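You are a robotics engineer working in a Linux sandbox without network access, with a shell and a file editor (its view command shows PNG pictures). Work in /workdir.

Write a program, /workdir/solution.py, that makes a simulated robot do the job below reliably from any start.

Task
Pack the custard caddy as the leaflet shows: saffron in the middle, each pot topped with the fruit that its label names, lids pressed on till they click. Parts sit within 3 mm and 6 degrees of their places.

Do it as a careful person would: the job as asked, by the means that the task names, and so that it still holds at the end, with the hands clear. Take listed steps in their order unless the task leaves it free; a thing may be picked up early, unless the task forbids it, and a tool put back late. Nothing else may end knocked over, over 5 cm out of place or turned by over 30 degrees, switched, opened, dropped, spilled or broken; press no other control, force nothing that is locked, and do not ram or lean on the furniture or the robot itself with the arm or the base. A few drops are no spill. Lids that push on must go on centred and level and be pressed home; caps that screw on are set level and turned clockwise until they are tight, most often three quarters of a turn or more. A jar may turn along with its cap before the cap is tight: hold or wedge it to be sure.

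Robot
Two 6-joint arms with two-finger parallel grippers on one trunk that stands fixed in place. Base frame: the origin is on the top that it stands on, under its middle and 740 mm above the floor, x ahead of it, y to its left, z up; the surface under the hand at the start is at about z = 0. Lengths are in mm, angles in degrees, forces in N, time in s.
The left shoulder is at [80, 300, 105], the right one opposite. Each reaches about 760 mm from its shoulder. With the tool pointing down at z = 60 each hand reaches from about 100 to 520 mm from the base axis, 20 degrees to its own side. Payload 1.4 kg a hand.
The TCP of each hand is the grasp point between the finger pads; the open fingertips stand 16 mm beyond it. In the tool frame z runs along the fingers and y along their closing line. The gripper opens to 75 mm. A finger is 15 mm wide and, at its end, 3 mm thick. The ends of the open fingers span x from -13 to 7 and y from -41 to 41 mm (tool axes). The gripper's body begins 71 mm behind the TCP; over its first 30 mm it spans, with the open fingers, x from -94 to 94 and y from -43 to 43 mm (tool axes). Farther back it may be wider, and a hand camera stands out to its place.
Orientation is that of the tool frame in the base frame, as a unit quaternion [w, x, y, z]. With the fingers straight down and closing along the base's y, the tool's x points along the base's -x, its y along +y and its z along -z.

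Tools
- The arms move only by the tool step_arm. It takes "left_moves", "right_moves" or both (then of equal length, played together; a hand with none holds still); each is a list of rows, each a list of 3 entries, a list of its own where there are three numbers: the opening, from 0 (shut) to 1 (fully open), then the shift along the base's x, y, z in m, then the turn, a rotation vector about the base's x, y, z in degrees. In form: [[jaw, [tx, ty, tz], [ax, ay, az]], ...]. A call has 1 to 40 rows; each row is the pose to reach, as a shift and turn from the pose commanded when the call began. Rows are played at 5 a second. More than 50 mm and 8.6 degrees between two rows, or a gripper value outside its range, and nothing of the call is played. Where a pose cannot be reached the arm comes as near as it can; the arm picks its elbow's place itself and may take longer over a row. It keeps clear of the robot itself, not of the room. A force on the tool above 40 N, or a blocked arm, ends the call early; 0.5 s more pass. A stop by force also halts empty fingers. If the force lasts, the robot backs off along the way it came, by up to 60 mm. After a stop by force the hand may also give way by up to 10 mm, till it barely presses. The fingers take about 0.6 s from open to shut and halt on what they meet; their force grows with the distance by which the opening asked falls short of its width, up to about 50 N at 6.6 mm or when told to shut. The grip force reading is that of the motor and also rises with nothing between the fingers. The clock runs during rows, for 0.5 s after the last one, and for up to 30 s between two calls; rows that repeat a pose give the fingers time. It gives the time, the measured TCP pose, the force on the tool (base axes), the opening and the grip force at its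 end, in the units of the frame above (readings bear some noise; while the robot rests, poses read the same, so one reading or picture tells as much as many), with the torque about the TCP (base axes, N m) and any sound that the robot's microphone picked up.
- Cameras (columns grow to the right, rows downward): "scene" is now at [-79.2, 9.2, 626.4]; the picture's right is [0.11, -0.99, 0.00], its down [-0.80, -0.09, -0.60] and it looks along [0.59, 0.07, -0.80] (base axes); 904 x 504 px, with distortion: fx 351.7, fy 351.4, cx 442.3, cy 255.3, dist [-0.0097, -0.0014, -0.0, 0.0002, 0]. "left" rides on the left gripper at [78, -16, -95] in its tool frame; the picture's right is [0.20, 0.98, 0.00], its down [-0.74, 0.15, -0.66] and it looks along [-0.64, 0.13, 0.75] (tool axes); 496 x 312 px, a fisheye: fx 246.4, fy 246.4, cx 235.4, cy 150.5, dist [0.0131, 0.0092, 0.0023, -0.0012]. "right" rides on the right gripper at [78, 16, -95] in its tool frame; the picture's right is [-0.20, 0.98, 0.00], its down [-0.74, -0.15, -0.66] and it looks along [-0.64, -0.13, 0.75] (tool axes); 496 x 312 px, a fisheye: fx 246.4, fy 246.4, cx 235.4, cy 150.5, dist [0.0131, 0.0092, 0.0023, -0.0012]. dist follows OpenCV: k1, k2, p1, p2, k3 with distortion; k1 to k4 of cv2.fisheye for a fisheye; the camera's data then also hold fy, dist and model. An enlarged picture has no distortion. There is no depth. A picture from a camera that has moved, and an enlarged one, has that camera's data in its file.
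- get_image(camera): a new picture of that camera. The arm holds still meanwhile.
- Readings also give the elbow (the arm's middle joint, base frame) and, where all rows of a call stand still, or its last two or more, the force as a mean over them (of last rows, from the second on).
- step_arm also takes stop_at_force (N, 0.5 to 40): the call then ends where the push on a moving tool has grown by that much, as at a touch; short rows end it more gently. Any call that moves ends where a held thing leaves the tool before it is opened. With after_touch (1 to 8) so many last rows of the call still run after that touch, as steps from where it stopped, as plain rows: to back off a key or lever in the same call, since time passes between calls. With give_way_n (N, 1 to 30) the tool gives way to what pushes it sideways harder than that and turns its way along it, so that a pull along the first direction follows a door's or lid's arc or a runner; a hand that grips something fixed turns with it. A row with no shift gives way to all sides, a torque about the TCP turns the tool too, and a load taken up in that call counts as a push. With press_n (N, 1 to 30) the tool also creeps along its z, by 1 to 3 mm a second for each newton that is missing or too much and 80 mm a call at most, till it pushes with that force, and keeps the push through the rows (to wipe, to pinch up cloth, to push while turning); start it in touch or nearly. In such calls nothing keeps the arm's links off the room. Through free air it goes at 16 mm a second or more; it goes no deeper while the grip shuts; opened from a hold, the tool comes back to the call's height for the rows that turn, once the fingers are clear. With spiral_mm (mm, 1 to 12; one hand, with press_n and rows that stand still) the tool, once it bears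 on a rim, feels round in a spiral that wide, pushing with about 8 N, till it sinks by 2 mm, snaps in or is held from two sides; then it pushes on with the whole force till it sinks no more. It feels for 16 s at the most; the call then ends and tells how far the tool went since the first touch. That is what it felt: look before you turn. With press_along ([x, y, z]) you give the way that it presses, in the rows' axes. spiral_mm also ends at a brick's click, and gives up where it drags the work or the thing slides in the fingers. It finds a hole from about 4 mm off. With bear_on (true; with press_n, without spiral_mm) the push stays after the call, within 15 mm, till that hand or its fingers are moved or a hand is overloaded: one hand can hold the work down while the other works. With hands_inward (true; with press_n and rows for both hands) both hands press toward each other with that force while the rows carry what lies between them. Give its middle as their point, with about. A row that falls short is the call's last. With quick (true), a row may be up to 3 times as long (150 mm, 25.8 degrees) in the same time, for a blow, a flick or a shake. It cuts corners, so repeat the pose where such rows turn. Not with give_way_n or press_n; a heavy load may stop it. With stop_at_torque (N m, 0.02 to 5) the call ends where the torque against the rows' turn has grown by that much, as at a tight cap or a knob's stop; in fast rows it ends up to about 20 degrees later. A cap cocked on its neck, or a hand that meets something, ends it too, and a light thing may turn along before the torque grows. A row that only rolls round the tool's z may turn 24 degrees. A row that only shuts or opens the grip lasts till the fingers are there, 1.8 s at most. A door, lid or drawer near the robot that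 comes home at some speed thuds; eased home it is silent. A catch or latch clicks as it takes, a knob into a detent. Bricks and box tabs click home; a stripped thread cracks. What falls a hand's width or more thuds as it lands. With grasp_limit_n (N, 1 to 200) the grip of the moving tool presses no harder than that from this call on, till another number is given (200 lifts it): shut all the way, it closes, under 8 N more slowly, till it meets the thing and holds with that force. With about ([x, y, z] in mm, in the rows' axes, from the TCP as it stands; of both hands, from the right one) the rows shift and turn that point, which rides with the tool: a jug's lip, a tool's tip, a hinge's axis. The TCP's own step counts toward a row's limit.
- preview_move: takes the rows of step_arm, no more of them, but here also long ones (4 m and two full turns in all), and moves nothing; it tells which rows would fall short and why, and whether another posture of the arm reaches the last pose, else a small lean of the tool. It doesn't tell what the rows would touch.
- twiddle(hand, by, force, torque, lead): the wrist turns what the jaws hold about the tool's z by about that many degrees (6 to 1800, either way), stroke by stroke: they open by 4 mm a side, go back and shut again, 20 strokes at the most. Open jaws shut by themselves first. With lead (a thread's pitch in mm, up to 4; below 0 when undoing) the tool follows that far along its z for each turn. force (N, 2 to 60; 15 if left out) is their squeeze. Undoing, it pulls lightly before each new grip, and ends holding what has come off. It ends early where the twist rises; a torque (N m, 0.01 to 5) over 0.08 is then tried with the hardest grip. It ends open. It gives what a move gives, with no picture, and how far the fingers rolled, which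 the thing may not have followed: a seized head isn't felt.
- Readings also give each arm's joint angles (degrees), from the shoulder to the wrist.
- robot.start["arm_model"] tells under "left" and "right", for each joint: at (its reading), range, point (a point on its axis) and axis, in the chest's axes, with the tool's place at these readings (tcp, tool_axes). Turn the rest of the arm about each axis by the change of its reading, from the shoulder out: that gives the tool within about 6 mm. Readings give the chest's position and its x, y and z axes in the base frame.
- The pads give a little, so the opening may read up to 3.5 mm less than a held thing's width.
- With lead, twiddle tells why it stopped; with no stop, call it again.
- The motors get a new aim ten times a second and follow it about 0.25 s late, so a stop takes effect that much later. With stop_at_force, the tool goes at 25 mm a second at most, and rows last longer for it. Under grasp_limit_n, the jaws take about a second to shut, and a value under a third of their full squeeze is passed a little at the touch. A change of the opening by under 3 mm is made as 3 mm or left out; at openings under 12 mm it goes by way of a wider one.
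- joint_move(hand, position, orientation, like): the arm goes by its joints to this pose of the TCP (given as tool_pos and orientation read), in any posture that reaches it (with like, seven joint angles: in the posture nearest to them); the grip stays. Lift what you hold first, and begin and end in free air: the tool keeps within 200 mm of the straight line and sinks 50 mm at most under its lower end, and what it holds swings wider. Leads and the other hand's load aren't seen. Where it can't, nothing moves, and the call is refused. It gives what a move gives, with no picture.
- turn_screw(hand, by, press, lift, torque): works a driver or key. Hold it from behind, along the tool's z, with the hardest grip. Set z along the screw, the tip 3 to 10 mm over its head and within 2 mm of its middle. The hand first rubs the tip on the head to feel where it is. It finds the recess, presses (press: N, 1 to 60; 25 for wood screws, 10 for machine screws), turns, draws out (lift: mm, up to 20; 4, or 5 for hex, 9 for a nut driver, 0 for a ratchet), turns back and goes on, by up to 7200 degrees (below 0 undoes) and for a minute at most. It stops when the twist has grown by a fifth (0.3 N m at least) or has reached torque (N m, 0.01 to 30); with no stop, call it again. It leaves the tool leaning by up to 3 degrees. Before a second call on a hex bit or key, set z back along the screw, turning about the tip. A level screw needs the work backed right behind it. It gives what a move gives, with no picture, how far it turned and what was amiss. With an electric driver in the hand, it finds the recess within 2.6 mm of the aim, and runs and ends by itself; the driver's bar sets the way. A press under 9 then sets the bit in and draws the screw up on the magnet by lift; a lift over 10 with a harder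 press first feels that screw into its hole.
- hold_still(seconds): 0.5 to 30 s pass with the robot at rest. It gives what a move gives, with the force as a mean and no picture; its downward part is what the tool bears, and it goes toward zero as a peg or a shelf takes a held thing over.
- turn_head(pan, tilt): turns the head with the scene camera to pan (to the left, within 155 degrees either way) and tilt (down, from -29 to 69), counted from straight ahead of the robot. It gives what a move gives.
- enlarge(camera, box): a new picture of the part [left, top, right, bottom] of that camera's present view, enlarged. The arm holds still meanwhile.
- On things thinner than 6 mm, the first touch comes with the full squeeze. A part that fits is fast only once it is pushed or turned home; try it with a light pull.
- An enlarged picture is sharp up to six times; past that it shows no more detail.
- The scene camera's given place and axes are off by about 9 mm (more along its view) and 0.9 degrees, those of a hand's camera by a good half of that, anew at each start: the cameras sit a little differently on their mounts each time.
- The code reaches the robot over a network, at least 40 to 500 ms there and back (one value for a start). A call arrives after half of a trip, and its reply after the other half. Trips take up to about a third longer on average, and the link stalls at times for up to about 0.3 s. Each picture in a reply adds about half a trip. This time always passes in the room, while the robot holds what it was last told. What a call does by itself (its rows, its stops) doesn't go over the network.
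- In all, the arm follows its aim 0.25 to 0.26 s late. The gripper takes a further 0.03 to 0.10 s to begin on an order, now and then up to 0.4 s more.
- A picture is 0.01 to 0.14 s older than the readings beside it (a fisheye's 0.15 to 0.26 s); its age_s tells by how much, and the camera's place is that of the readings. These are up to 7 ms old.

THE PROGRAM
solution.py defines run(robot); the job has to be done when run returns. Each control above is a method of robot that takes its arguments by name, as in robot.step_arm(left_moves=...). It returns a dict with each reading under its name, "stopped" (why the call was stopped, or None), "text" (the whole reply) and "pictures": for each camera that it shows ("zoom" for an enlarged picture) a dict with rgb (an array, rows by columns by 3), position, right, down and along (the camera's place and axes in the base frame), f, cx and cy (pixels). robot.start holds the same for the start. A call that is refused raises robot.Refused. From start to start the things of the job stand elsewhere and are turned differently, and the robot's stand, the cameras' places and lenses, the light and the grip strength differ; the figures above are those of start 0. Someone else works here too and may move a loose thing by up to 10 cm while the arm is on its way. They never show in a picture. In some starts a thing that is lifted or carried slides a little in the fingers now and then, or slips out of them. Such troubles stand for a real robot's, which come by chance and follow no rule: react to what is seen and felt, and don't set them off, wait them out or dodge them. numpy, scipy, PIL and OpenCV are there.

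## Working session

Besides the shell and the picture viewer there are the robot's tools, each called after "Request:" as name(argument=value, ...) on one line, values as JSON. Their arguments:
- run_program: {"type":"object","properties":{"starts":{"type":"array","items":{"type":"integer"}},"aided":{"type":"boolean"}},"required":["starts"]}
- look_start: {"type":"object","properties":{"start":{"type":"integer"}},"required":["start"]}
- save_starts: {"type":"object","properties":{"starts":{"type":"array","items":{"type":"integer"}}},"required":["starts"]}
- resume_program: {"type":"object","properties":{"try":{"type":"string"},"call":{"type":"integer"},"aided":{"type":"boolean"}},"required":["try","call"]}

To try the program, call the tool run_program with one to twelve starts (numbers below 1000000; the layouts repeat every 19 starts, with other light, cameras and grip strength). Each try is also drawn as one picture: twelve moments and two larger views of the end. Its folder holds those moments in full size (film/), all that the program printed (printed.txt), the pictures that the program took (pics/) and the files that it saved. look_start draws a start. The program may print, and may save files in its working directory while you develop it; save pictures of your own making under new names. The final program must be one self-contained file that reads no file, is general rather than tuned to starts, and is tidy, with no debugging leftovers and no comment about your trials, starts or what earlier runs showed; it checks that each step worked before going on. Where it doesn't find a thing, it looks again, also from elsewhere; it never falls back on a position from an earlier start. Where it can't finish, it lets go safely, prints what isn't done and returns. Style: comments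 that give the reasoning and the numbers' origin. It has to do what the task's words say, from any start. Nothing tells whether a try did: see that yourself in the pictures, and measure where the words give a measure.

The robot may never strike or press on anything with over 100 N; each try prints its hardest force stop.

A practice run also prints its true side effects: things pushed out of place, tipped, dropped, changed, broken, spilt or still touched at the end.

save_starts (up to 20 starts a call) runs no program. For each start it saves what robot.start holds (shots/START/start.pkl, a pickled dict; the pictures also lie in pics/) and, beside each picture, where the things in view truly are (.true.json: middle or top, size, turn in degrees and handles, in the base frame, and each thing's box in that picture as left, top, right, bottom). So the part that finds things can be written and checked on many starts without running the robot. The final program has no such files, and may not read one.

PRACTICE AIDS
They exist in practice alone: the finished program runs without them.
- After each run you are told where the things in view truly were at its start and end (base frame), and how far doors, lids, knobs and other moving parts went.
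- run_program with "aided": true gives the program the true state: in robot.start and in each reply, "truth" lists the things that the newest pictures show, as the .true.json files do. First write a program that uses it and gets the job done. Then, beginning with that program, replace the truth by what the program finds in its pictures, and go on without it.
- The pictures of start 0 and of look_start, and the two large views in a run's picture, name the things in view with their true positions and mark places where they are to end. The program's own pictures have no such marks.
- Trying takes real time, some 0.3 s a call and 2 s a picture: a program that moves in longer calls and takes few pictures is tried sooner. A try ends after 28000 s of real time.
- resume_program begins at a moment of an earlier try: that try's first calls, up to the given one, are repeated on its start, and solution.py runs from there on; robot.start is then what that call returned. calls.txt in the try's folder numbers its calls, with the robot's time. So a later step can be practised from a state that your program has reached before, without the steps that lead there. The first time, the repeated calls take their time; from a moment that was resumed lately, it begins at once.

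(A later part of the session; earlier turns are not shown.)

```bash
cd /workdir && cat src/90_job.py | sed -n 1,420p
```

```text
# ---------------------------------------------------------------------------
# The job.
# ---------------------------------------------------------------------------

FRUITS = {"apple": APPLE, "banana": BANANA, "strawberry": STRAWBERRY, "grape": GRAPE}
# The leaflet draws the apple's skin and the strawberry's tip toward the caddy's +y.
TURNED_AS_DRAWN = (APPLE, STRAWBERRY)
NEEDED = {TIN: 1, POT: 4, LID: 4, **{fruit: 1 for fruit in FRUITS.values()}}
# The leaflet's steps, in its order.
STAGES = [[(TIN, "middle")], [(POT, well) for well in WELLS],
          [(FRUITS[well], well) for well in WELLS], [(LID, well) for well in WELLS]]
# How far a part may sit beside its place (mm).
TOLERANCE = 3.0
# The robot itself ends a call at 40 N.
PRESS_FORCES = (12, 17, 21, 24, 27, 30, 33, 36)


def log(*a):
    pass


class Load:
    """A thing in the fingers. `grasp` is its pose in the tool's frame, `taken` that at the grip."""

    def __init__(self, thing, hold, grasp, opening):
        self.thing, self.hold, self.grasp, self.taken, self.opening = thing, hold, grasp, grasp, opening


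class Job:
    def __init__(self, robot):
        self.robot, self.head = robot, None
        self.arms = [Arm(robot, "left"), Arm(robot, "right")]
        self.caddy, self.fixed, self.loose, self.packed = None, ROBOT_PARTS, [], {}
        self.bumps, self.silent, self.handled = [], set(), None
        # A picture with nothing usable in it shows up as a failed computation.
        self.troubles = (Trouble, robot.Refused, ValueError, cv2.error)

    # --- what is where ---

    def around(self, *without):
        things = self.fixed + self.loose + [self.caddy] + list(self.packed.values())
        return [t for t in things if t is not None and t not in without]

    @property
    def boards(self):
        return [t for t in self.fixed if t.shape is Board]

    def caddy_shape(self):
        return Caddy([well for part, well in self.packed if part in (TIN, POT)])

    def seat(self, part, well):
        return self.caddy.pose @ seat_in_caddy(part, well)

    def near_seat(self, thing, well):
        return norm(thing.pose[:3, 3] - self.seat(thing.shape, well)[:3, 3]) < 5

    def over_caddy(self, thing):
        return Caddy.solid.beside(self.caddy.own(thing.middle)) < 1

    def move_caddy(self, T):
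        for thing in filter(self.over_caddy, self.loose):
            thing.pose = T @ inv(self.caddy.pose) @ thing.pose
        self.caddy = Thing(Caddy, T)
        for (part, well), thing in self.packed.items():
            thing.pose = self.seat(part, well)

    def hide_packed(self, view):
        for thing in self.packed.values():
            view.hide(thing.outline, 1.5)
        return view

    def missing(self, part):
        return NEEDED.get(part, 1) - sum(thing.shape is part for thing in self.around())

    def sweep(self, view, margin):
        """Adds the missing parts that a top view shows beside the known things."""
        for thing in self.around(*ROBOT_PARTS, *self.boards):
            view.hide(thing.cloud, margin)
        self.loose += find_large(POT, self.missing(POT), view, custard_map(view), self.boards)
        self.loose += find_small(list(filter(self.missing, (TIN, *FRUITS.values(), LEMON))), view, self.boards)
        self.loose += find_large(LID, self.missing(LID), view, lid_map(view), self.boards)

    def survey(self):
        """Finds everything anew with the scene camera; only what is known to lie on the caddy is kept."""
        self.head = self.head or Head(self.robot)
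        tiles = self.head.tiles()
        self.move_caddy(self.head.find_caddy(tiles, self.caddy_shape(), [self.caddy.pose] if self.caddy else []))
        view = self.head.overview(tiles)
        leaflet = find_leaflet(view, self.caddy.pose)
        for thing in leaflet:
            view.hide(thing.cloud, 6)
        self.fixed = ROBOT_PARTS + leaflet + find_boards(view)
        self.loose = list(filter(self.over_caddy, self.loose))
        self.sweep(view, 2)
        # Of two things that touch in the picture, the second shows once the first is known.
        if any(map(self.missing, NEEDED)):
            self.sweep(view, 2)
        log("survey", self)

    def scan(self, arm, place, radius, distances, earlier=(), sought=None):
        """A View of a place from above, less the known things.

        A part may lie on the caddy and its pots, though. These are shown unless a pot is still
        to come, for which they would be mistaken.
        """
        self.look_down_on(arm, place, distances, earlier)
        if Caddy.solid.beside(self.caddy.own(place)) < 30:
            self.follow_caddy(arm)
        wide, view = arm.look(place + ring(300, 0)), arm.look(place + ring(radius, 0))
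        wide.hide(self.caddy.cloud)
        view.plain, view.white = False, wide.white
        pots = [thing for thing in self.packed.values() if thing.shape is POT]
        view.screens = [self.caddy] + pots * (len(pots) == len(WELLS))
        for thing in self.around(*ROBOT_PARTS, *self.boards, *view.screens, sought):
            view.hide(thing.outline, 2)
        return view

    @property
    def supports(self):
        return self.boards + [self.caddy] + list(self.packed.values())

    def pinpoint(self, thing):
        """Measures a find from two sides, however it may lie. A false one doesn't fit both views in one place."""
        part, arm, views, pairs = thing.shape, self.arms[int(thing.middle[1] < 0)], [], []
        for _ in range(2):
            views.append(self.scan(arm, thing.middle, 70, [220, 260], views, thing))
        for view, other in (views, views[::-1]):
            as_found = fit(part, thing.pose, view, part.leeway(thing.pose, 5, 10), tries=3)
            for first in [as_found] + hunt(part, view, thing.middle, 24, self.supports, 200)[:25]:
                # The other view mostly tells how far away it is.
                second = fit(part, first.pose, other, part.leeway(first.pose, (1.5, 1.5, 5), 5, view.camera[:3, :3]))
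                sunk = max(lift_needed(part, second.pose, self.supports) - 5, 0)
                pairs.append((np.sqrt(merit(view, part, first) * merit(other, part, second)) / (1 + sunk / 10), second.pose))
        value, T = max(pairs, key=lambda pair: pair[0])
        log("pinpoint", views, thing, value, T)
        thing.pose = T
        # True parts come to 0.4 or more, false ones to 0.3 at most.
        if value < 0.34:
            self.loose.remove(thing)

    def pinpoint_new(self, known):
        for thing in [t for t in self.loose if t.shape in NEEDED]:
            if not any(other.shape is thing.shape and norm(other.middle - thing.middle) < 12 for other in known):
                self.pinpoint(thing)

    def search(self):
        """Seeks what is missing with the hands' cameras: where it was last, on the caddy, then all over the table."""
        places = [self.handled.middle] if self.handled else []
        places += [self.caddy.middle + side * Y for side in (-20, 20)]
        places += [np.array([x, y, 0]) for y, x in zip(*grid([-90, -290, -490, 90, 290, 490], [230, 450]))]
        for place in places:
            if not any(map(self.missing, NEEDED)):
                break
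            arm = self.arms[int(place[1] < self.caddy.middle[1])]
            view, known = self.scan(arm, place * [1, 1, 0] + 30 * UP, 160, [300, 340]), list(self.loose)
            self.sweep(top_view([view]), 8)
            log("search", self, view)
            self.pinpoint_new(known)
            for part in filter(self.missing, NEEDED):
                tried = []
                for found in hunt(part, view, place, 130, self.supports, 1200 if part is LID else 400):
                    thing = Thing(part, found.pose)
                    if len(tried) == 3 or merit(view, part, found) < 0.2 or not self.missing(part):
                        break
                    if all(norm(thing.middle - middle) > 25 for middle in tried):
                        log("fallen", view, thing, found, place)
                        tried.append(thing.middle)
                        self.loose.append(thing)
                        self.pinpoint(thing)

    def sight_caddy(self, arm, shift, turn, tries=2):
        """The caddy as this arm's camera sees it now, past what is packed and what is held."""
        T = self.caddy.pose
        view = self.hide_packed(arm.look(place_of(T, block((-110, -115, CADDY_TOP), (110, 110, CADDY_TOP + 0.1), 30))))
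        for thing in self.loose:
            view.hide(thing.outline, 1.5)
        # Before its calibration an arm can be 45 mm out.
        for guesses in (T, shifted(T, np.vstack([ring(8 + 2 * shift, 0, 6), ring(12 + 4 * shift, 0, 10)]))):
            found = fit(self.caddy_shape(), guesses, view, freedom(shift, turn, lever=view.eye - T[:3, 3]), tries)
            log("caddy", view, self.caddy_shape(), found, T)
            if found.score > 0.45:
                return found.pose
        raise Trouble("the caddy isn't where it was")

    def follow_caddy(self, arm):
        """Takes the caddy to be where the hand sees it, so that the arm's own errors cancel."""
        self.move_caddy(self.sight_caddy(arm, 2, 0.6))

    def calibrate(self, arm):
        """Finds the camera's place from the fingers, and the arm's errors from eight views of the caddy."""
        view = arm.look(place_of(arm.tool, finger_points(arm.opening)[:72]))
        view.camera, view.hidden = np.eye(4), 0 * view.hidden
        guess = inv(arm.model.mount)
        fingers = fit(Fingers(arm.opening), guess, view, freedom(6, 0.5, lever=-guess[:3, 3]), tries=4)
        sightings = []
        while len(sightings) < 8:
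            tools = outlooks(arm.model, self.caddy.middle, [240, 320], self.around(), 39)
            tools = tools[tools[:, 2, 3] > 130]
            joints = arm.model.joints_for(tools)
            # Each view is as unlike the earlier ones as can be; the inner joints count for more.
            novelty = [norm((joints - q) * [2, 1.5, 1.5, 1, 1, 0.5]) for q, _ in sightings]
            self.travel(arm, tools[np.argmax(np.min(novelty, 0) if novelty else arm.model.slack(tools))])
            seen = self.sight_caddy(arm, *((8, 3, 4) if len(sightings) < 2 else (3, 0.8)))
            sightings.append((arm.q, self.caddy.pose @ inv(seen) @ arm.camera))
            arm.model = arm.model.calibrated(sightings, fingers if fingers.score > 0.5 else None)
        arm.calibrated = True
        log("calibrated", arm, fingers, sightings)

    # --- getting about ---

    def check(self, arm, went_through):
        """After a move: the load is still there, and nothing stopped the arm."""
        load = arm.load
        if load:
            load.thing.pose = arm.tool @ load.grasp
            if arm.opening < load.opening - 6 or (arm.lost_hold and not went_through):
                # Fingers that haven't shut may still cradle it, so they go on as if they held it.
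                load.opening = arm.opening
                if arm.opening < 3:
                    arm.load = None
                    self.loose.remove(load.thing)
                log("slip", arm, load)
                raise Trouble("the %s slipped in the fingers" % load.thing.shape.name)
        if not went_through:
            raise Trouble("the %s arm was stopped: %s" % (arm.side, arm.reply["stopped"] or "something is in its way"))

    def go(self, arm, joints):
        points, held = hand_points(max(arm.jaw, arm.opening), arm.model.mount), arm.load and arm.load.thing
        if held:
            points = np.vstack([points, place_of(arm.load.grasp, held.shape.solid.cloud)])
        path = way_between(arm.model, arm.q, joints, points, self.around(held))
        if path is None:
            raise Trouble("the %s arm finds no free way" % arm.side)
        self.check(arm, arm.follow(path, CARRY_PACE if held else FREE_PACE))

    def travel(self, arm, tool):
        for other in self.arms:
            if other is not arm:
                self.park(other)
        self.go(arm, arm.model.joints_for(tool))

    def park(self, arm):
        if abs(arm.q - REST[arm.side]).max() > 4 * DEG:
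            self.go(arm, REST[arm.side])

    # --- measuring parts with a hand's camera ---

    def look_at(self, arm, thing, margin):
        """A close View. The hand's shadow spoils the hues, so any change of colour counts as an edge."""
        view = arm.look(thing.middle + BALL * (norm(thing.shape.solid.half[1:]) + margin))
        view.plain, view.screens = False, [self.caddy] if thing.pose[2, 3] < CADDY_TOP + 30 else []
        return view

    def inspect(self, arm, thing, wide, any_way_round=True):
        """Measures a loose thing, searching more widely if it has to. Its height is known the better over the caddy."""
        part, (height, doubt) = thing.shape, (0.5, 0.03) if self.over_caddy(thing) else (2.0, None)
        view = self.look_at(arm, thing, 22 if wide else 8)
        guesses = thing.pose[None]
        if wide and any_way_round and not self.over_caddy(thing):
            rests = part.rests[:1] if part.spins and tilt_of(thing.pose) < 45 * DEG else part.rests
            guesses = np.concatenate([guesses, resting_guesses(part, view, thing.middle, self.boards, rests)])
            view.plain = True
        shift, turn = (4, 8) if wide else (1.5, 3)
        fits = [fit(part, T, view, part.lying_leeway(T, shift, turn, height), 2, doubt) for T in guesses]
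        found = max(fits, key=lambda f: f.score * f.shown + (part is STRAWBERRY and tip_merit(view, f.pose, thing.pose)))
        log("inspect", view, part, found, thing.pose)
        if found.is_real(view) and (wide or found.score > 0.45):
            thing.pose = found.pose
        elif not wide:
            self.inspect(arm, thing, True, False)
        else:
            self.loose.remove(thing)
            raise Trouble("the %s isn't where it was" % part.name)

    def check_grasp(self, arm):
        """Measures how the held part sits in the fingers: as it did before, unless it is seen to have slid."""
        load, part = arm.load, arm.load.thing.shape
        view = self.look_at(arm, load.thing, 7)
        guess, axes = arm.tool @ load.taken, arm.tool[:3, :3]
        shape = part
        if part in (BANANA, LID):
            shape = Squeezed(part, load.taken[1, :3], min((arm.opening + 0.5) / load.hold.width, 1))
        found = fit(shape, guess, view, part.leeway(guess, (0.7, 0.7, 0.7), (1, 2.5, 1.5), axes), tries=2)
        slid = fit(shape, guess, view, part.leeway(guess, (3, 1.5, 5), (2, 8, 4), axes), tries=4)
        log("slid", found.score, slid.score)
        if slid.score > found.score + 0.1 and slid.is_real(view):
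            found, load.taken = slid, inv(arm.tool) @ slid.pose
        log("in hand", view, part, found, guess, shape)
        if not found.is_real(view):
            raise Trouble("the %s doesn't sit in the fingers as it should" % part.name)
        load.thing.pose, load.grasp = found.pose, inv(arm.tool) @ found.pose

    def home_in(self, arm, look, wanted, within):
        """Corrects until a picture from that very place agrees as well; false if the hand is blocked."""
        for _ in range(4):
            if not arm.settle(wanted(), within):
                return False
            look()
            if arm.miss(wanted()) < 1.3 * within:
                break
        return True

    # --- taking a part ---

    def plan(self, thing, well):
        """The first hold that can be made to work, keeping off places where the fingers were stopped if it can."""
        part = thing.shape
        for bumps in [self.bumps] + [[]] * bool(self.bumps):
            for hold in HOLDS[part]:
                for any_spin in (False, True) if part in TURNED_AS_DRAWN else (True,):
                    goal = Goal(self.seat(part, well), any_spin, True)
                    move = plan(self.arms, thing, hold, goal, self.around(thing) + bumps)
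                    if move.cost < np.inf:
                        return move
        return move

    def approach(self, thing, well, move):
        """Looks at a thing from the planned side and thinks again, until the plan stands."""
        for _ in range(3):
            arm = move.arm
            arm.open_to(move.hold.opening)
            tools = np.array([backed(thing.pose @ move.grip, d) for d in np.linspace(LOOK_FAR, LOOK_NEAR, 5)])
            room = clearance(tools, hand_points(arm.jaw, arm.model.mount), self.around(thing))
            room = np.minimum(room, own_room(arm.model, tools, hand_points(arm.jaw, arm.model.mount)))
            self.travel(arm, next(iter(tools[(arm.model.slack(tools) > 0) & (room > 5)]), tools[-1]))
            self.inspect(arm, thing, True)
            move = self.plan(thing, well)
            if move.cost == np.inf or (
                    move.arm is arm and norm(step_between(arm.tool, thing.pose @ move.grip)[3:]) < 30 * DEG):
                break
        return move

    def grip(self, arm, thing, hold):
        """Shuts the fingers, which pushes the part to the middle between them."""
        arm.set_jaw(0, grasp_limit_n=hold.force)
        log("gripped", arm, thing)
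        if not -7 < arm.opening - hold.width < 4:
            arm.set_jaw(hold.width + hold.play)
            raise Trouble("the fingers missed the %s" % thing.shape.name)
        grasp = inv(arm.tool) @ thing.pose
        arm.load = Load(thing, hold, shifted(grasp, -Y * place_of(grasp, hold.height * UP)[1]), arm.opening)

    def take(self, thing, move):
        arm, hold, part = move.arm, move.hold, thing.shape
        planned = inv(pose(p=thing.middle)) @ thing.pose @ move.grip

        def tool():
            # A round fruit's heading is only roughly seen, so the hand keeps to the planned one.
            return shifted(planned, thing.middle) if part.rolls else thing.pose @ move.grip

        def look():
            self.inspect(arm, thing, False)

        arm.open_to(hold.opening)
        self.travel(arm, backed(tool(), LOOK_NEAR))
        if self.over_caddy(thing):
            self.follow_caddy(arm)
        look()
        # Aim with the fingertips just short of the part, so that the last stretch is a short one.
        overlap = FINGERTIP - place_of(inv(move.grip), part.hull.cloud)[:, 2].min()
        if not (arm.settle(backed(tool(), min(overlap + 4, LOOK_NEAR)), 1.5 if hold is HOLDS[part][0] else 1.0)
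                and arm.glide(tool()) and not (arm.strained and arm.miss(tool()) > 4)
                and self.home_in(arm, look, tool, 1.8)):
            self.bumps += [Thing(Bump, arm.tool @ pose(p=(0, side * (arm.opening / 2 + 2), FINGERTIP))) for side in (-1, 1)]
            # Drawn together, fingers that were pushed against something come free without carrying it off.
            arm.set_jaw(hold.width + 3, grasp_limit_n=6)
            raise Trouble("something is in the fingers' way at the %s" % part.name)
        log("before grip", arm, tool(), thing)
        self.grip(arm, thing, hold)
        self.check(arm, arm.rise(LIFT))
        self.check_grasp(arm)
        self.bumps = []

    def nudge(self, thing):
        """Pushes a thing that is too hemmed in for a grip toward free room."""
        found = way_to_nudge(self.arms, thing, self.around(thing))
        log("nudge", found and (found[0].side, found[2]))
        if found:
            arm, tool, push = found
            beside = shifted(tool, -thing.middle)
            self.travel(arm, shifted(tool, LIFT * UP))
            if self.over_caddy(thing):
                self.follow_caddy(arm)
            self.inspect(arm, thing, False)
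            arm.set_jaw(0, grasp_limit_n=10)
            tool = shifted(beside, thing.middle)
            if arm.settle(shifted(tool, (LIFT - 15) * UP), 1.0) and arm.glide(tool) and arm.miss(tool) < 4:
                arm.glide(shifted(tool, push), stop_at_force=6)

    # --- leaving it ---

    def leaving_pose(self, arm, goal):
        T = way_to_leave(arm.model, arm.load, goal, self.around(arm.load.thing))
        if T is None:
            raise Trouble("the %s can't be put there from this grip" % arm.load.thing.shape.name)
        return T

    def let_go(self, arm):
        """Fingers that can't open freely are wedged, and would carry the work off: they try higher up."""
        load = arm.load
        for _ in range(3):
            arm.set_jaw(max(load.opening, load.hold.width) + load.hold.play)
            log("opened", arm.opening - arm.jaw)
            if arm.opening > arm.jaw - 1.2:
                break
            arm.set_jaw(0)
            arm.rise(4)
        else:
            arm.set_jaw(load.hold.width + 2)
        arm.load = None

    def set_down(self, arm, goal):
        load, T = arm.load, self.leaving_pose(arm, goal)
        self.travel(arm, shifted(T, 25 * UP) @ inv(load.grasp))
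        # If it meets the table early and slides in the fingers, it is down all the same.
        arm.glide(T @ inv(load.grasp))
        self.let_go(arm)
        load.thing.pose = goal.pose if load.thing.shape.spins or tilt_of(inv(goal.pose) @ T) > DEG else T
```

```bash
cd /workdir && cat src/90_job.py | sed -n 420,740p
```

```text
        load.thing.pose = goal.pose if load.thing.shape.spins or tilt_of(inv(goal.pose) @ T) > DEG else T
        self.check(arm, arm.rise(LIFT))

    def release_height(self, load, seat):
        """The least at which the opened fingers miss the pot even if the hand sinks by 2.5 mm.

        A round fruit that fell even that far would roll, so it is always let go at its lowest.
        """
        heights = load.hold.drop + np.arange(0, 8, 0.5)
        tools = shifted(seat, (heights - 2.5)[:, None] * UP) @ inv(load.grasp)
        clear = clearance(tools, finger_points(load.hold.width + load.hold.play), self.packed.values()) > 1
        return heights[0 if load.thing.shape.rolls else np.argmax(clear) if clear.any() else -1]

    def lay_fruit(self, arm, well, seat):
        """Nothing guides a fruit. It is measured as it lies between the opened fingers, and shifted if need be."""
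        fruit, hold = arm.load.thing, arm.load.hold

        def tool():
            # The apple's weight lies toward its skin, and as it lands it slides that way by an eighth of its fall.
            return self.caddy.pose @ seat @ pose(p=drop * (UP - Y / 8 * (fruit.shape is APPLE))) @ inv(arm.load.grasp)

        for tries_left in (3, 2, 1, 0):
            drop = self.release_height(arm.load, self.caddy.pose @ seat)
            self.check(arm, arm.glide(shifted(tool(), UP)))
            self.check(arm, self.home_in(arm, lambda: self.follow_caddy(arm), tool, 0.9))
            log("down", arm, tool(), drop)
            self.let_go(arm)
            beside = self.misplacement(arm, fruit, well)[0]
            # To hold again, the tips have to reach about to the middle; past the middle of a round fruit.
            above_middle = place_of(arm.tool, FINGERTIP * UP)[2] - fruit.middle[2]
            if not (1.9 < beside < 5 and above_middle < (-1 if fruit.shape.rolls else 2) and tries_left):
                return
            self.grip(arm, fruit, hold)

    def insert(self, arm, well, any_spin):
        """Brings the load over its seat, aims from two heights, lowers it and lets go."""
        load, part = arm.load, arm.load.thing.shape
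        seat = inv(self.caddy.pose) @ self.leaving_pose(arm, Goal(self.seat(part, well), any_spin, True))
        # How far above its seat the part first meets something. A lid has to pass over the fruit, too.
        entry = {TIN: WELL_DEPTH, POT: WELL_DEPTH, LID: RIM - SHOULDER}.get(part, RIM - CUSTARD_TOP)
        hover = entry + (34 if part is LID else 15)

        def tool(height):
            return shifted(self.caddy.pose @ seat, height * UP) @ inv(load.grasp)

        def aim():
            self.check_grasp(arm)
            self.follow_caddy(arm)
            self.leaving_pose(arm, Goal(self.caddy.pose @ seat, False, True))

        self.travel(arm, tool(hover))
        for _ in range(3):
            aim()
            self.check(arm, arm.glide(tool(entry + 4)))
            aim()
            if part in FRUITS.values():
                self.lay_fruit(arm, well, seat)
                break
            self.check(arm, arm.settle(tool(entry + 3), 1.0))
            log("above", arm, tool(entry + 3), "")
            self.check(arm, arm.glide(tool(load.hold.drop)))
            log("down", arm, tool(load.hold.drop), "")
            if arm.tool[2, 3] < tool(min(entry - 2, 5))[2, 3]:
                self.let_go(arm)
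                break
            self.check(arm, arm.rise(entry + 10))
        else:
            raise Trouble("the %s won't go in" % part.name)
        self.check(arm, arm.rise(LIFT))

    def look_down_on(self, arm, point, distances, earlier=()):
        """Takes the hand to where it sees a point from as high above as it can, 35 degrees off any earlier views."""
        tools = outlooks(arm.model, point, distances, self.around(), 20, 20 * DEG)
        if len(tools):
            sights = unit((tools @ arm.model.mount)[:, :3, 3] - point)
            worth = np.arcsin(sights[:, 2]) - 0.15 * norm(step_between(arm.tool, tools)[:, 3:])
            for view in earlier:
                worth += 3 * np.minimum(norm(sights - unit(view.eye - point)), 35 * DEG)
            self.travel(arm, tools[np.argmax(worth)])

    def misplacement(self, arm, thing, well):
        """How far a part that was just left lies beside its seat and above it, and its tilt; infinite if unseen."""
        part = thing.shape
        self.follow_caddy(arm)
        seat = self.seat(part, well)
        guess = thing.pose = standing(*seat[:3, 3], yaw_of(thing.pose))
        view = self.look_at(arm, thing, 12)
        if part in FRUITS.values():
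            # It lies at a known height, which tells its distance better than its size does.
            found = fit(part, guess, view, part.leeway(guess, (2, 2, 0.3), (1, 1, 12)), tries=4, doubt=0.03)
        else:
            found = fit(part, guess, view, part.leeway(guess, (0.6, 0.6, 1.5), 0.7), tries=3)
        astray = fit(part, guess, view, part.leeway(guess, 3.5, 7), tries=5)
        log("slid", found.score, astray.score)
        found = astray if astray.score > found.score + 0.1 else found
        log("placed", view, part, found, guess)
        if not found.is_real(view):
            return np.full(3, np.inf)
        thing.pose = found.pose
        offset = thing.middle - place_of(seat, part.solid.middle)
        return norm(offset[:2]), offset[2], tilt_of(inv(seat) @ found.pose)

    def press(self, arm, lid):
        """Presses a lid with the shut fingers' tips on the middle of its top; true if it has clicked."""
        axes = tool_axes(*grid(HEADINGS * DEG, np.arange(-30, 46, 7.5) * DEG))
        # A leaning finger touches with the lower corner of its tip.
        corner = np.where(axes[:, 2, :1] < -0.05, 6, np.where(axes[:, 2, :1] > 0.05, -7, 0)) * X + FINGERTIP * UP
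        tools = pose(axes, place_of(lid.pose, 2 * LID.solid.middle) - (axes @ corner[..., None])[..., 0])
        cost = effort(arm.model, tools, 0, self.around(lid), strict=False)
        tool = tools[np.argmin(cost + norm(step_between(arm.tool, tools)[:, 3:]))]
        self.travel(arm, shifted(tool, 14 * UP))
        arm.set_jaw(0, grasp_limit_n=10)
        arm.settle(shifted(tool, 5 * UP), 1.5)
        self.check(arm, arm.glide(tool))
        log("above", arm, tool, "")
        arm.press(PRESS_FORCES)
        log("pressed", arm.clicked, arm.reply["stopped"] or "")
        self.check(arm, arm.rise(LIFT + 15))
        return any(a.clicked for a in self.arms)

    def sits_right(self, arm, thing, well, allowed):
        """Is a part down and level, within `allowed` of its seat? None if it isn't seen there."""
        beside, above, tilt = self.misplacement(arm, thing, well)
        return None if beside == np.inf else bool(beside <= allowed and above <= 4 and tilt <= 5 * DEG)

    def finish(self, arm, thing, well, refusals):
        """Checks a part that was left at its seat, and presses it if it's a lid. Is it home?"""
        part, allowed = thing.shape, TOLERANCE
        if part in FRUITS.values():
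            # The error in measuring is kept back, less of it with each try; the other parts' seats centre them.
            allowed -= max(1.0 - 0.2 * refusals, 0.3)
            self.look_down_on(arm, place_of(self.seat(part, well), part.solid.middle), [170, 200])
        if part is LID and any(a.clicked for a in self.arms):
            # It has caught as it was set on, so it needs no look, only the press.
            thing.pose = self.seat(part, well)
        elif not self.sits_right(arm, thing, well, allowed):
            return False
        if part is not LID or self.press(arm, thing) or self.press(arm, thing):
            self.silent.discard(well)
            return True
        # A lid that stays silent is set on anew once; after that it is left, and reported at the end.
        again = well in self.silent
        self.silent.add(well)
        return again

    def pack(self, part, well):
        """Brings a part to its seat; false if none of its kind can be gripped as things stand."""
        refusals = 0
        for _ in range(8):
            things = [t for t in self.loose if t.shape is part]
            choices = [(self.plan(t, well), t) for t in list(filter(self.over_caddy, things)) or things]
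            if not choices:
                raise Trouble("no %s is in sight" % part.name)
            move, thing = min(choices, key=lambda c: c[0].cost)
            self.handled = thing
            if move.cost == np.inf:
                return False
            log("plan", part, well, move, thing)
            move = self.approach(thing, well, move)
            if move.cost == np.inf:
                continue
            # Seen from this side, a part may turn out to be at its seat already.
            home = self.near_seat(thing, well) and not refusals and self.finish(move.arm, thing, well, refusals)
            if not home:
                self.take(thing, move)
                if not move.goal.final:
                    self.set_down(move.arm, move.goal)
                    continue
                self.insert(move.arm, well, move.goal.any_spin)
                home = self.finish(move.arm, thing, well, refusals)
            if home:
                self.count_in(thing, well)
                return True
            refusals += 1
        raise Trouble("the %s doesn't come to sit right" % part.name)

    def recheck(self):
        """Whatever went wrong may have shifted a part that has nothing packed on top of it yet."""
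        for part, well in [step for stage in STAGES[2::-1] for step in stage if step in self.packed]:
            thing = self.packed[part, well]
            if any(w == well and other.middle[2] > thing.middle[2] for (_, w), other in self.packed.items()):
                continue
            column = thing.middle + np.arange(0, 80, 10)[:, None] * UP
            fallen = [other for other in self.loose if other.distance(column).min() < 8]
            if fallen:
                # It can't be seen now. A fruit counts as loose until whatever has hit it is cleared away.
                if part in FRUITS.values() and not self.near_seat(fallen[0], well):
                    self.loose.append(self.packed.pop((part, well)))
                continue
            arm = self.arms[int(thing.middle[1] < 0)]
            self.look_down_on(arm, thing.middle, [170, 200])
            self.loose.append(self.packed.pop((part, well)))
            right = self.sits_right(arm, thing, well, TOLERANCE - 0.3)
            if right:
                self.count_in(thing, well)
            elif right is None:
                self.loose.remove(thing)

    def clear_away(self, thing, well):
        """Takes a part off the caddy that lies there before its turn; false if it can't be gripped."""
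        self.handled = thing
        move = self.plan(thing, well)
        if move.cost < np.inf:
            log("plan", thing.shape, "aside", move, thing)
            move = self.approach(thing, well, move)
        if move.cost < np.inf:
            self.take(thing, move)
            self.put_aside(move.arm)
        return move.cost < np.inf

    def count_in(self, thing, well):
        self.loose.remove(thing)
        self.packed[thing.shape, well] = thing
        self.move_caddy(self.caddy.pose)
        for arm in self.arms:
            arm.clicked = False

    def stages(self):
        """What is left to do, stage by stage."""
        stages = [[step for step in stage if step not in self.packed] for stage in STAGES]
        return [stage for stage in stages if stage]

    def put_aside(self, arm):
        """Sets the load down on the nearest free spot that works, upright or else as it is held."""
        thing = arm.load.thing
        rests, R = thing.shape.rests, thing.pose[:3, :3]
        levelled = least_turn(R @ rests[np.argmax(rests[:, 2] @ R[2]), 2], UP) @ R
        for attitude, any_spin in ((UPRIGHT, True), (levelled, False)):
            for spot in free_spots(self.around(thing), thing.middle):
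                try:
                    return self.set_down(arm, Goal(resting(thing.shape, attitude, spot), any_spin))
                except Trouble:
                    if not arm.load:
                        raise
        self.lower_in_place(arm)

    def lower_in_place(self, arm):
        thing = arm.load.thing
        thing.pose = shifted(thing.pose, lift_needed(thing.shape, thing.pose, self.boards + [self.caddy]) * UP)
        arm.glide(thing.pose @ inv(arm.load.grasp), stop_at_force=8)
        self.let_go(arm)
        arm.rise(2 * LIFT)

    def withdraw(self, arm):
        """Takes a hand up clear of all things, and out of the way once it has set down what it holds."""
        if abs(arm.q - REST[arm.side]).max() > 4 * DEG:
            arm.rise(max(130 - arm.tool[2, 3], 0) + 1)
        if arm.load:
            self.check(arm, True)
            self.put_aside(arm)
        self.park(arm)

    def clear_hands(self):
        for arm in self.arms:
            self.withdraw(arm)

    def pack_all(self):
        """Within a stage the wells farthest from the arm that usually serves come first, to save reaching over."""
        while self.stages():
            stage, *later = self.stages()
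            foot = FOOT["left" if stage[0][0] is POT else "right"]
            stage.sort(key=lambda step: -norm((self.seat(*step)[:3, 3] - foot)[:2]))
            strays = [(thing, well) for steps in later for part, well in steps for thing in self.loose
                      if thing.shape is part and self.over_caddy(thing)
                      and not any(self.near_seat(thing, other) for other in WELLS)]
            if not (any(self.clear_away(*stray) for stray in strays) or any(self.pack(*step) for step in stage)):
                self.nudge(self.handled)
                raise Trouble("the %s can't be gripped where it lies" % self.handled.shape.name)

    def work(self):
        """Starts afresh from a new survey after any trouble, for as long as that brings the job on."""
        fruitless = 0
        while fruitless < 6:
            done = len(self.packed)
            try:
                self.clear_hands()
                # Nothing is taken for granted about the thing that gave the trouble.
                known = self.loose = [thing for thing in self.loose if thing is not self.handled]
                self.survey()
                for arm in self.arms:
                    if not arm.calibrated:
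                        self.calibrate(arm)
                self.pinpoint_new(known if self.handled else self.loose)
                self.search()
                self.recheck()
                self.search()
                self.pack_all()
                self.clear_hands()
                return
            except self.troubles as trouble:
                log("TROUBLE", trouble)
                print("Starting afresh: %s." % trouble)
                fruitless = 0 if len(self.packed) > done else fruitless + 1
        self.give_up()

    def give_up(self):
        """Leaves nothing in the hands, and the hands out of the way if they can get there."""
        for arm in self.arms:
            for step in (self.put_aside, self.lower_in_place, self.withdraw):
                try:
                    if arm.load or step == self.withdraw:
                        step(arm)
                except self.troubles as trouble:
                    print("While giving up: %s." % trouble)

    def report(self):
        left = ["the %s at the %s well" % (part.name, well) for stage in self.stages() for part, well in stage]
        left += ["the click of the %s pot's lid" % well for well in sorted(self.silent)]
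        print("Not done: %s." % ", ".join(left) if left else "The caddy is packed.")


def run(robot):
    job = Job(robot)
    job.work()
    job.report()
```

```bash
cd /workdir && cat src/40_shapes.py && cat dev/seed3.py
```

```text
# ---------------------------------------------------------------------------
# The shapes. Sizes and colour changes were measured in enlarged pictures from
# several sides. `detail` (mm) is the step at which a shape's edges are sampled.
# ---------------------------------------------------------------------------

CADDY_TOP, WELL_FLOOR = 28.7, 11.2
WELL_DEPTH = CADDY_TOP - WELL_FLOOR
# Heights in a pot: the custard, the shoulder on which the lid comes to sit, and the rim.
CUSTARD_TOP, SHOULDER, RIM = 43.8, 45.3, 53.0
# Each label's well (mm from the middle well) and its ink's colour against the wood.
WELLS = {"apple": (-50, 50), "banana": (50, 50), "strawberry": (-50, -50), "grape": (50, -50)}
INKS = {"apple": (-0.38, -0.35, 0.25), "banana": (0.09, 0.0, 0.55),
        "strawberry": (-0.59, 0.5, -0.1), "grape": (-0.65, 0.2, -0.4)}


class Caddy:
    """Origin: on the table under the middle well; the labels read along x."""

    name, detail, doubt = "caddy", 0.5, 0.0
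    solid = Prism((-100, -105, 0), (100, 100, CADDY_TOP),
                  hollows=[bore(18.55, WELL_FLOOR)] + [bore(28.55, WELL_FLOOR, *xy) for xy in WELLS.values()])

    def __init__(self, filled=()):
        rows = [rectangle(-100, 100, -105, 100, CADDY_TOP, 12, any_change(0.2))]
        if "tin" not in filled:
            rows.append(arc(18.55, 26.8, brighter(0.25), count=20))
        for name, (x, y) in WELLS.items():
            ink, middle = np.array(INKS[name]), 61 * np.sign(x)
            rows.append(rectangle(middle - 30.85, middle + 30.85, y - 50.85, y - 34.15, 29.2, 6, -ink))
            # The yellow ring differs from the wood in hue alone, which the cameras smear.
            if name != "banana":
                rows.append(arc(33.4, 29, brighter(-0.7 * ink[0]), count=28, centre=(x, y)))
                rows.append(arc(31.2, 29, brighter(0.7 * ink[0]), count=28, centre=(x, y)))
            if name not in filled:
                rows.append(arc(28.55, 26.8, brighter(0.25), count=28, centre=(x, y)))
        self.rows = np.vstack(rows)

    def edges(self, eye):
        return self.rows


class Fingers:
    """The dark outline of the fingers as their own camera sees it; origin: the TCP."""

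    detail, doubt = 0.2, 0.0
    # x, y beyond half the opening, z
    INNER = np.array([[-45.3, 1.8, -30], [-6.7, -0.1, 14.6], [5, 0.3, 16.4]])
    OUTER = np.array([[6.2, 2.9, 14], [6.15, 4.9, 3], [6.35, 7.5, -12], [7.1, 16.6, -35]])
    CORNERS = np.array([[-7, 0, 16], [6, 0, 16.5], [6, 3, 16], [-7, 3, 15], [6.4, 7.5, -12],
                        [8, 0, -12], [-30, 0, -12], [-30, 7.5, -12], [-70, 2, -60], [11, 2, -60],
                        [11, 30, -60], [-70, 30, -60]])

    def __init__(self, opening):
        rows, self.solids = [], []
        for side in (-1, 1):
            def placed(points):
                return (points + Y * opening / 2) * [1, side, 1]
            for nodes, counts, across in ((self.INNER, (16, 10), -side), (self.OUTER, (8, 6, 8), side)):
                nodes = placed(nodes)
                rows += [line(a, b, across * Y, n, brighter(0.5))
                         for a, b, n in zip(nodes, nodes[1:], counts)]
            self.solids += [placed(self.CORNERS[:8]), placed(self.CORNERS[4:])]
        self.rows = np.vstack(rows)

    def edges(self, eye):
        return self.rows


class Board:
    name, solid = "board", Prism((-130, -120, 0), (130, 120, 10))


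class Leaflet:
    """Origin: the middle of its foot, z running up the card, which leans back."""

    name, lean, solid = "leaflet", 17 * DEG, Prism((0, -215, 0), (12, 215, 300))


class Post:
    """The column that carries the head, with room for the wrist's links that follow the hand."""

    name, solid = "post", Prism((-200, -110, 0), (25, 110, 700))


class Plate:
    """What an arm is bolted on, with the margin that the robot itself keeps from it."""

    name, solid = "plate", Prism((-70, -125, 0), (75, 125, 56))


class Bump:
    """Whatever a fingertip has run into. Origin: that tip, z along the finger."""

    name, solid = "bump", Prism((-4, -2, -2), (4, 2, 4))


class Part:
    """A loose thing. Origin: the middle of its underside when it sits as in the caddy.

    `rests` are the attitudes in which it can lie on a flat top. A part that `spins` looks the
    same at any turn about its z. One that `rolls` is too round to show a tilt; it is taken as it lies.
    """

    def __init__(self, name, hull, rests, spins=False, rolls=False, detail=0.25, doubt=0.008, hue_spread=0.17,
                 hollows=()):
        self.name, self.hull, self.spins, self.rolls = name, hull, spins, rolls
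        self.detail, self.doubt, self.hue_spread = detail, doubt, hue_spread
        self.rests = np.concatenate([np.reshape(R, (-1, 3, 3)) for R in rests])
        self.solid = Prism(hull.cloud.min(0), hull.cloud.max(0), spins or rolls, hollows)

    def edges(self, eye):
        return self.hull.edges(eye)

    def leeway(self, T, shift, turn, axes=np.eye(3)):
        """The freedom for fitting it near this pose, less the turns that don't show.

        A round part's heading shows only faintly, so it is never known as well as another's.
        """
        own = np.diag([0, 0, 2] if self.rolls else [1, 1, not self.spins])
        turns = T[:3, :3] @ own @ T[:3, :3].T @ (axes * turn) * DEG
        directions, sizes, _ = np.linalg.svd(turns)
        return np.hstack([freedom(shift, 0, axes),
                          freedom(0, np.round(sizes / DEG, 3), directions, T[:3, :3] @ self.solid.middle)])

    def lying_leeway(self, T, shift, turn, height=2.0):
        """The same for a part at rest, which is level unless it is taken to lean on something."""
        slant = np.arccos(np.clip(self.rests[:, 2] @ T[2, :3], -1, 1)).min()
        tilt = turn if slant > 5 * DEG else 1.0
        return self.leeway(T, (shift, shift, height), (tilt, tilt, turn))


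class Tin(Part):
    """A gold ring shines on the near side of its cap."""

    def edges(self, eye):
        return np.vstack([self.hull.edges(eye)]
                         + [arc(radius, 38.6, any_change(0.3), eye, (0, 85), 36) for radius in (16.3, 17.2)])


class Pot(Part):
    """From afar the clear wall hardly shows beside the custard; from near its foot and sides do, too."""

    CUSTARD = Convex(turned((26.6, 4), (26.6, 42.5)), lambda c, n: (-0.1, 0.1, 0.55), 48)

    def edges(self, eye):
        if norm(eye) > 450:
            return np.vstack([self.CUSTARD.edges(eye), arc(26.7, 42.4, brighter(-0.12), eye, (0, 70), 40),
                              arc(24.6, 52.9, brighter(-0.15), eye, (0, 75), 40),
                              arc(25.4, 52.9, any_change(0.25), eye, (95, 180), 40),
                              arc(28.1, SHOULDER, any_change(0.2), eye, (0, 80), 30)])
        faint = any_change(0.15)
        sides = rot_about(UP, np.array([-1, 1]) * np.arccos(28.1 / max(norm(eye[:2]), 28.2))) @ unit(eye * [1, 1, 0])
        return np.vstack([self.CUSTARD.edges(eye), arc(28, 1, faint, eye, (0, 70), 40),
                          arc(26.7, 42.3, faint, eye, (0, 70), 30), arc(28.1, SHOULDER, faint, eye, (0, 100), 30),
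                          arc(23.7, RIM, faint, eye, (0, 70), 30), arc(25.3, RIM, faint, eye, (80, 180), 40)]
                         + [line(28.1 * side, 28.1 * side + SHOULDER * UP, side, 7, faint) for side in sides])


class Lid(Part):
    """A clear dome on a frosted skirt.

    From afar the skirt's top shows as a bright ring. From near all its edges show, but the
    hand's shadow may darken any of its faces.
    """

    def edges(self, eye):
        if norm(eye) > 450:
            skirt = [arc(26.6, 8.1, brighter(0.25), count=56), arc(29.55, 8.1, brighter(-0.17), count=40)]
        else:
            # Seen edge-on, the rings fall together and would fit any straight line, so they count for less.
            faint, count = any_change(0.15), int(np.clip(120 * abs(unit(eye - 4 * UP)[2]), 10, 48))
            skirt = [arc(26.6, 8.1, faint, count=count), arc(29.55, 8.1, faint, count=count),
                     arc(26.6, 0, faint, eye, (115, 180), count), arc(29.55, 0, any_change(0.25), eye, (0, 70), count)]
        return np.vstack([self.hull.edges(eye), *skirt])


class Squeezed:
    """A soft part as it looks when pressed to a share of its width along an axis of its own."""

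    def __init__(self, part, axis, share):
        self.part, self.detail, self.doubt = part, part.detail, 0.02
        self.strain = np.eye(3) + (share - 1) * np.outer(axis, axis)

    def edges(self, eye):
        middle = self.part.solid.middle
        rows = self.part.edges(middle + np.linalg.solve(self.strain, eye - middle))
        return edge_rows(middle + (rows[:, POINT] - middle) @ self.strain, rows[:, ALONG] @ self.strain,
                         rows[:, ACROSS], rows[:, CHANGE])


def yaws(count, R=np.eye(3), span=360):
    return rot_about(UP, np.arange(count) * span * DEG / count) @ R


def wedge(radius, angle, half_length, long_radius, skin, flesh):
    """A piece of an ellipsoid with cut ends. It lies on a cut face, its skin toward +y."""
    x, swing = grid(np.linspace(-half_length, half_length, 13), np.linspace(0, angle, 9))
    r = radius * np.sqrt(1 - (x / long_radius) ** 2)
    cloud = np.vstack([np.stack([x, r * np.cos(swing), r * np.sin(swing)], 1), [-half_length * X, half_length * X]])
    cuts = np.array([X, -X, -UP, [0, -np.sin(angle), np.cos(angle)]])
    return Convex(cloud - Y * radius / 2,
                  lambda c, n: np.where((n @ cuts.T).max(1, keepdims=True) > 0.999, flesh, skin), 80)


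def berry():
    """The strawberry's radius is a quartic in the direction. Its tip points along +y, away from the green leaves."""
    x, y, z = BALL.T
    even = [[15.63, -2.98, -1.15, 3.34, 0.64], [1.16, 0.92, -4.07, 0.3, 0], [-0.3, 0.18, 2.57, 0, 0],
            [-0.93, -1.04, 0, 0, 0]]
    odd = [[-0.85, 1.64, 2.87, -2.97], [-1.39, -2.4, 1.08, 0], [0.33, -1.76, 0, 0], [0.37, 0, 0, 0]]
    radius = polyval2d(x, y, even) + z * polyval2d(x, y, odd)
    cloud = np.maximum(BALL * radius[:, None] + 14.5 * UP, (-99, -99, 0))
    return Convex(cloud, lambda c, n: (-1.3, 0.95, 0.0), 70)


def tip_merit(view, T, earlier):
    """What speaks for the strawberry's heading, as an addition to its fit's score.

    Its outline is a rounded triangle, and from near a wrong corner may fit better by 0.1. So
    the earlier heading holds, unless green shows where the leaves would be (worth up to 0.2).
    """
    def colours(points):
        return view.sample(view.colours(2), place_of(T, points))
    leaves = np.vstack([ring(2, 0, 6), ring(4.5, 0, 12)]) @ ON_SIDE.T + (2.7, -15.2, 15.5)
    light, red, _ = (colours(leaves) - np.median(colours(9 * BALL + 14 * UP), 0)).T
    facing = -unit(place_of(inv(T), view.eye))[1]
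    green = np.mean((red < -0.5) & (light < 0.6))
    return (green - 0.3) * np.clip(facing + 0.25, 0, 0.3) + 0.08 * T[:3, 1] @ earlier[:3, 1]


BALL = turned(*[(np.sin(a), np.cos(a)) for a in np.linspace(0.01, np.pi - 0.01, 15)], count=28)
UPRIGHT, ON_SIDE, UPSIDE_DOWN = rot_about(X, np.array([0, 90, 180]) * DEG)
POT = Pot("pot", Convex(turned((28.1, 0), (28.1, SHOULDER), (25.4, RIM)), lambda c, n: (-0.1, 0.16, 0.7), 40),
          [UPRIGHT, yaws(12, ON_SIDE), UPSIDE_DOWN], spins=True, hue_spread=0.09, hollows=[bore(23.6, CUSTARD_TOP)])
LID = Lid("lid", Convex(turned((29.55, 0), (29.44, 25), (26.8, 33), (23.5, 39), (20.6, 42.1)),
                        lambda c, n: any_change(-0.2), 40),
          [UPRIGHT, yaws(12, ON_SIDE), yaws(12, rot_about(X, 112 * DEG)), UPSIDE_DOWN], spins=True)
TIN = Tin("tin", Convex(turned((17.4, 0), (18.05, 29.6), (18.03, 38.4)), lambda c, n: np.where(
    c[:, 2:] > 29.6, (-1.0, 0.9, 0.14), (-0.45, 0.3, 1.1)), 90),
    [UPRIGHT, yaws(12, ON_SIDE), UPSIDE_DOWN], spins=True, hue_spread=0.22)
BANANA = Part("banana", Convex(turned((13.05, 0), (14.55, 1.9), (14.55, 14.4), (13.05, 16.3)), lambda c, n: np.where(
    abs(n[:, 2:]) > 0.99, (0.15, 0.06, 0.32), (-0.1, 0.09, 0.42)), 70),
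    [UPRIGHT, yaws(6, ON_SIDE, 180)], spins=True, hue_spread=0.09)
GRAPE = Part("grape", Convex(BALL * (12.1, 11, 11.1) + 10.9 * UP, lambda c, n: (-1.1, 0.5, -0.12), 50),
             [yaws(4, span=180)], rolls=True, doubt=0.012)
STRAWBERRY = Part("strawberry", berry(), [yaws(18)], rolls=True, detail=0.4, doubt=0.015)
APPLE = Part("apple", wedge(24.2, 64 * DEG, 18, 25.15, (-0.7, 0.7, 0.36), (-0.1, 0.06, 0.3)), [yaws(12)])
LEMON = Part("lemon", wedge(24, 58 * DEG, 25, 31, (-0.3, 0.1, 1.2), (-0.35, 0.0, 0.5)), [yaws(12)])


def seat_in_caddy(part, well):
    x, y = WELLS.get(well, (0, 0))
    z = {TIN: 0, POT: 0, LID: SHOULDER}.get(part, CUSTARD_TOP)
    return standing(x, y, WELL_FLOOR + z)
from seed2 import *
def marks(o,R=3.4,s1=0.5,s2=1.3,pitch=0.5,kth=1):
    L=np.log(cv2.cvtColor(o['patch'].astype(np.float32),cv2.COLOR_RGB2GRAY)+8)
    D=cv2.GaussianBlur(L,(0,0),s2/pitch)-cv2.GaussianBlur(L,(0,0),s1/pitch)
    a=(np.arange(0,60,6)[:,None]+np.arange(0,360,60))*np.pi/180
    c=np.arange(-5,6);cx,cy=[v.ravel() for v in np.meshgrid(c,c)]
    def at(a):
        X=np.rint(28+cx[:,None,None]+R/pitch*np.cos(a)).astype(int);Y=np.rint(28+cy[:,None,None]+R/pitch*np.sin(a)).astype(int);return D[Y,X]
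    v=at(a)-at(a+np.pi/6)
    return np.sort(v,-1)[...,kth].max(),np.median(abs(D[14:43,14:43])),np.median(o['patch'][20:37,20:37,1])
if __name__=='__main__':
  A=[o for o in O if o['tilt']<45 and o['mtilt']<45 and o['tag']!='in hand'];B=[o for o in O if o['tilt']>135]
  for R in (3.0,3.3,3.6,3.9):
    for kth in (1,2):
        a=np.array([marks(o,R,kth=kth) for o in A]);b=np.array([marks(o,R,kth=kth) for o in B])
        print(R,kth,'seeds',np.percentile(a[:,0],[0,1,2,5,10,50]).round(3),'plain',np.percentile(b[:,0],[50,90,95,100]).round(3))
```

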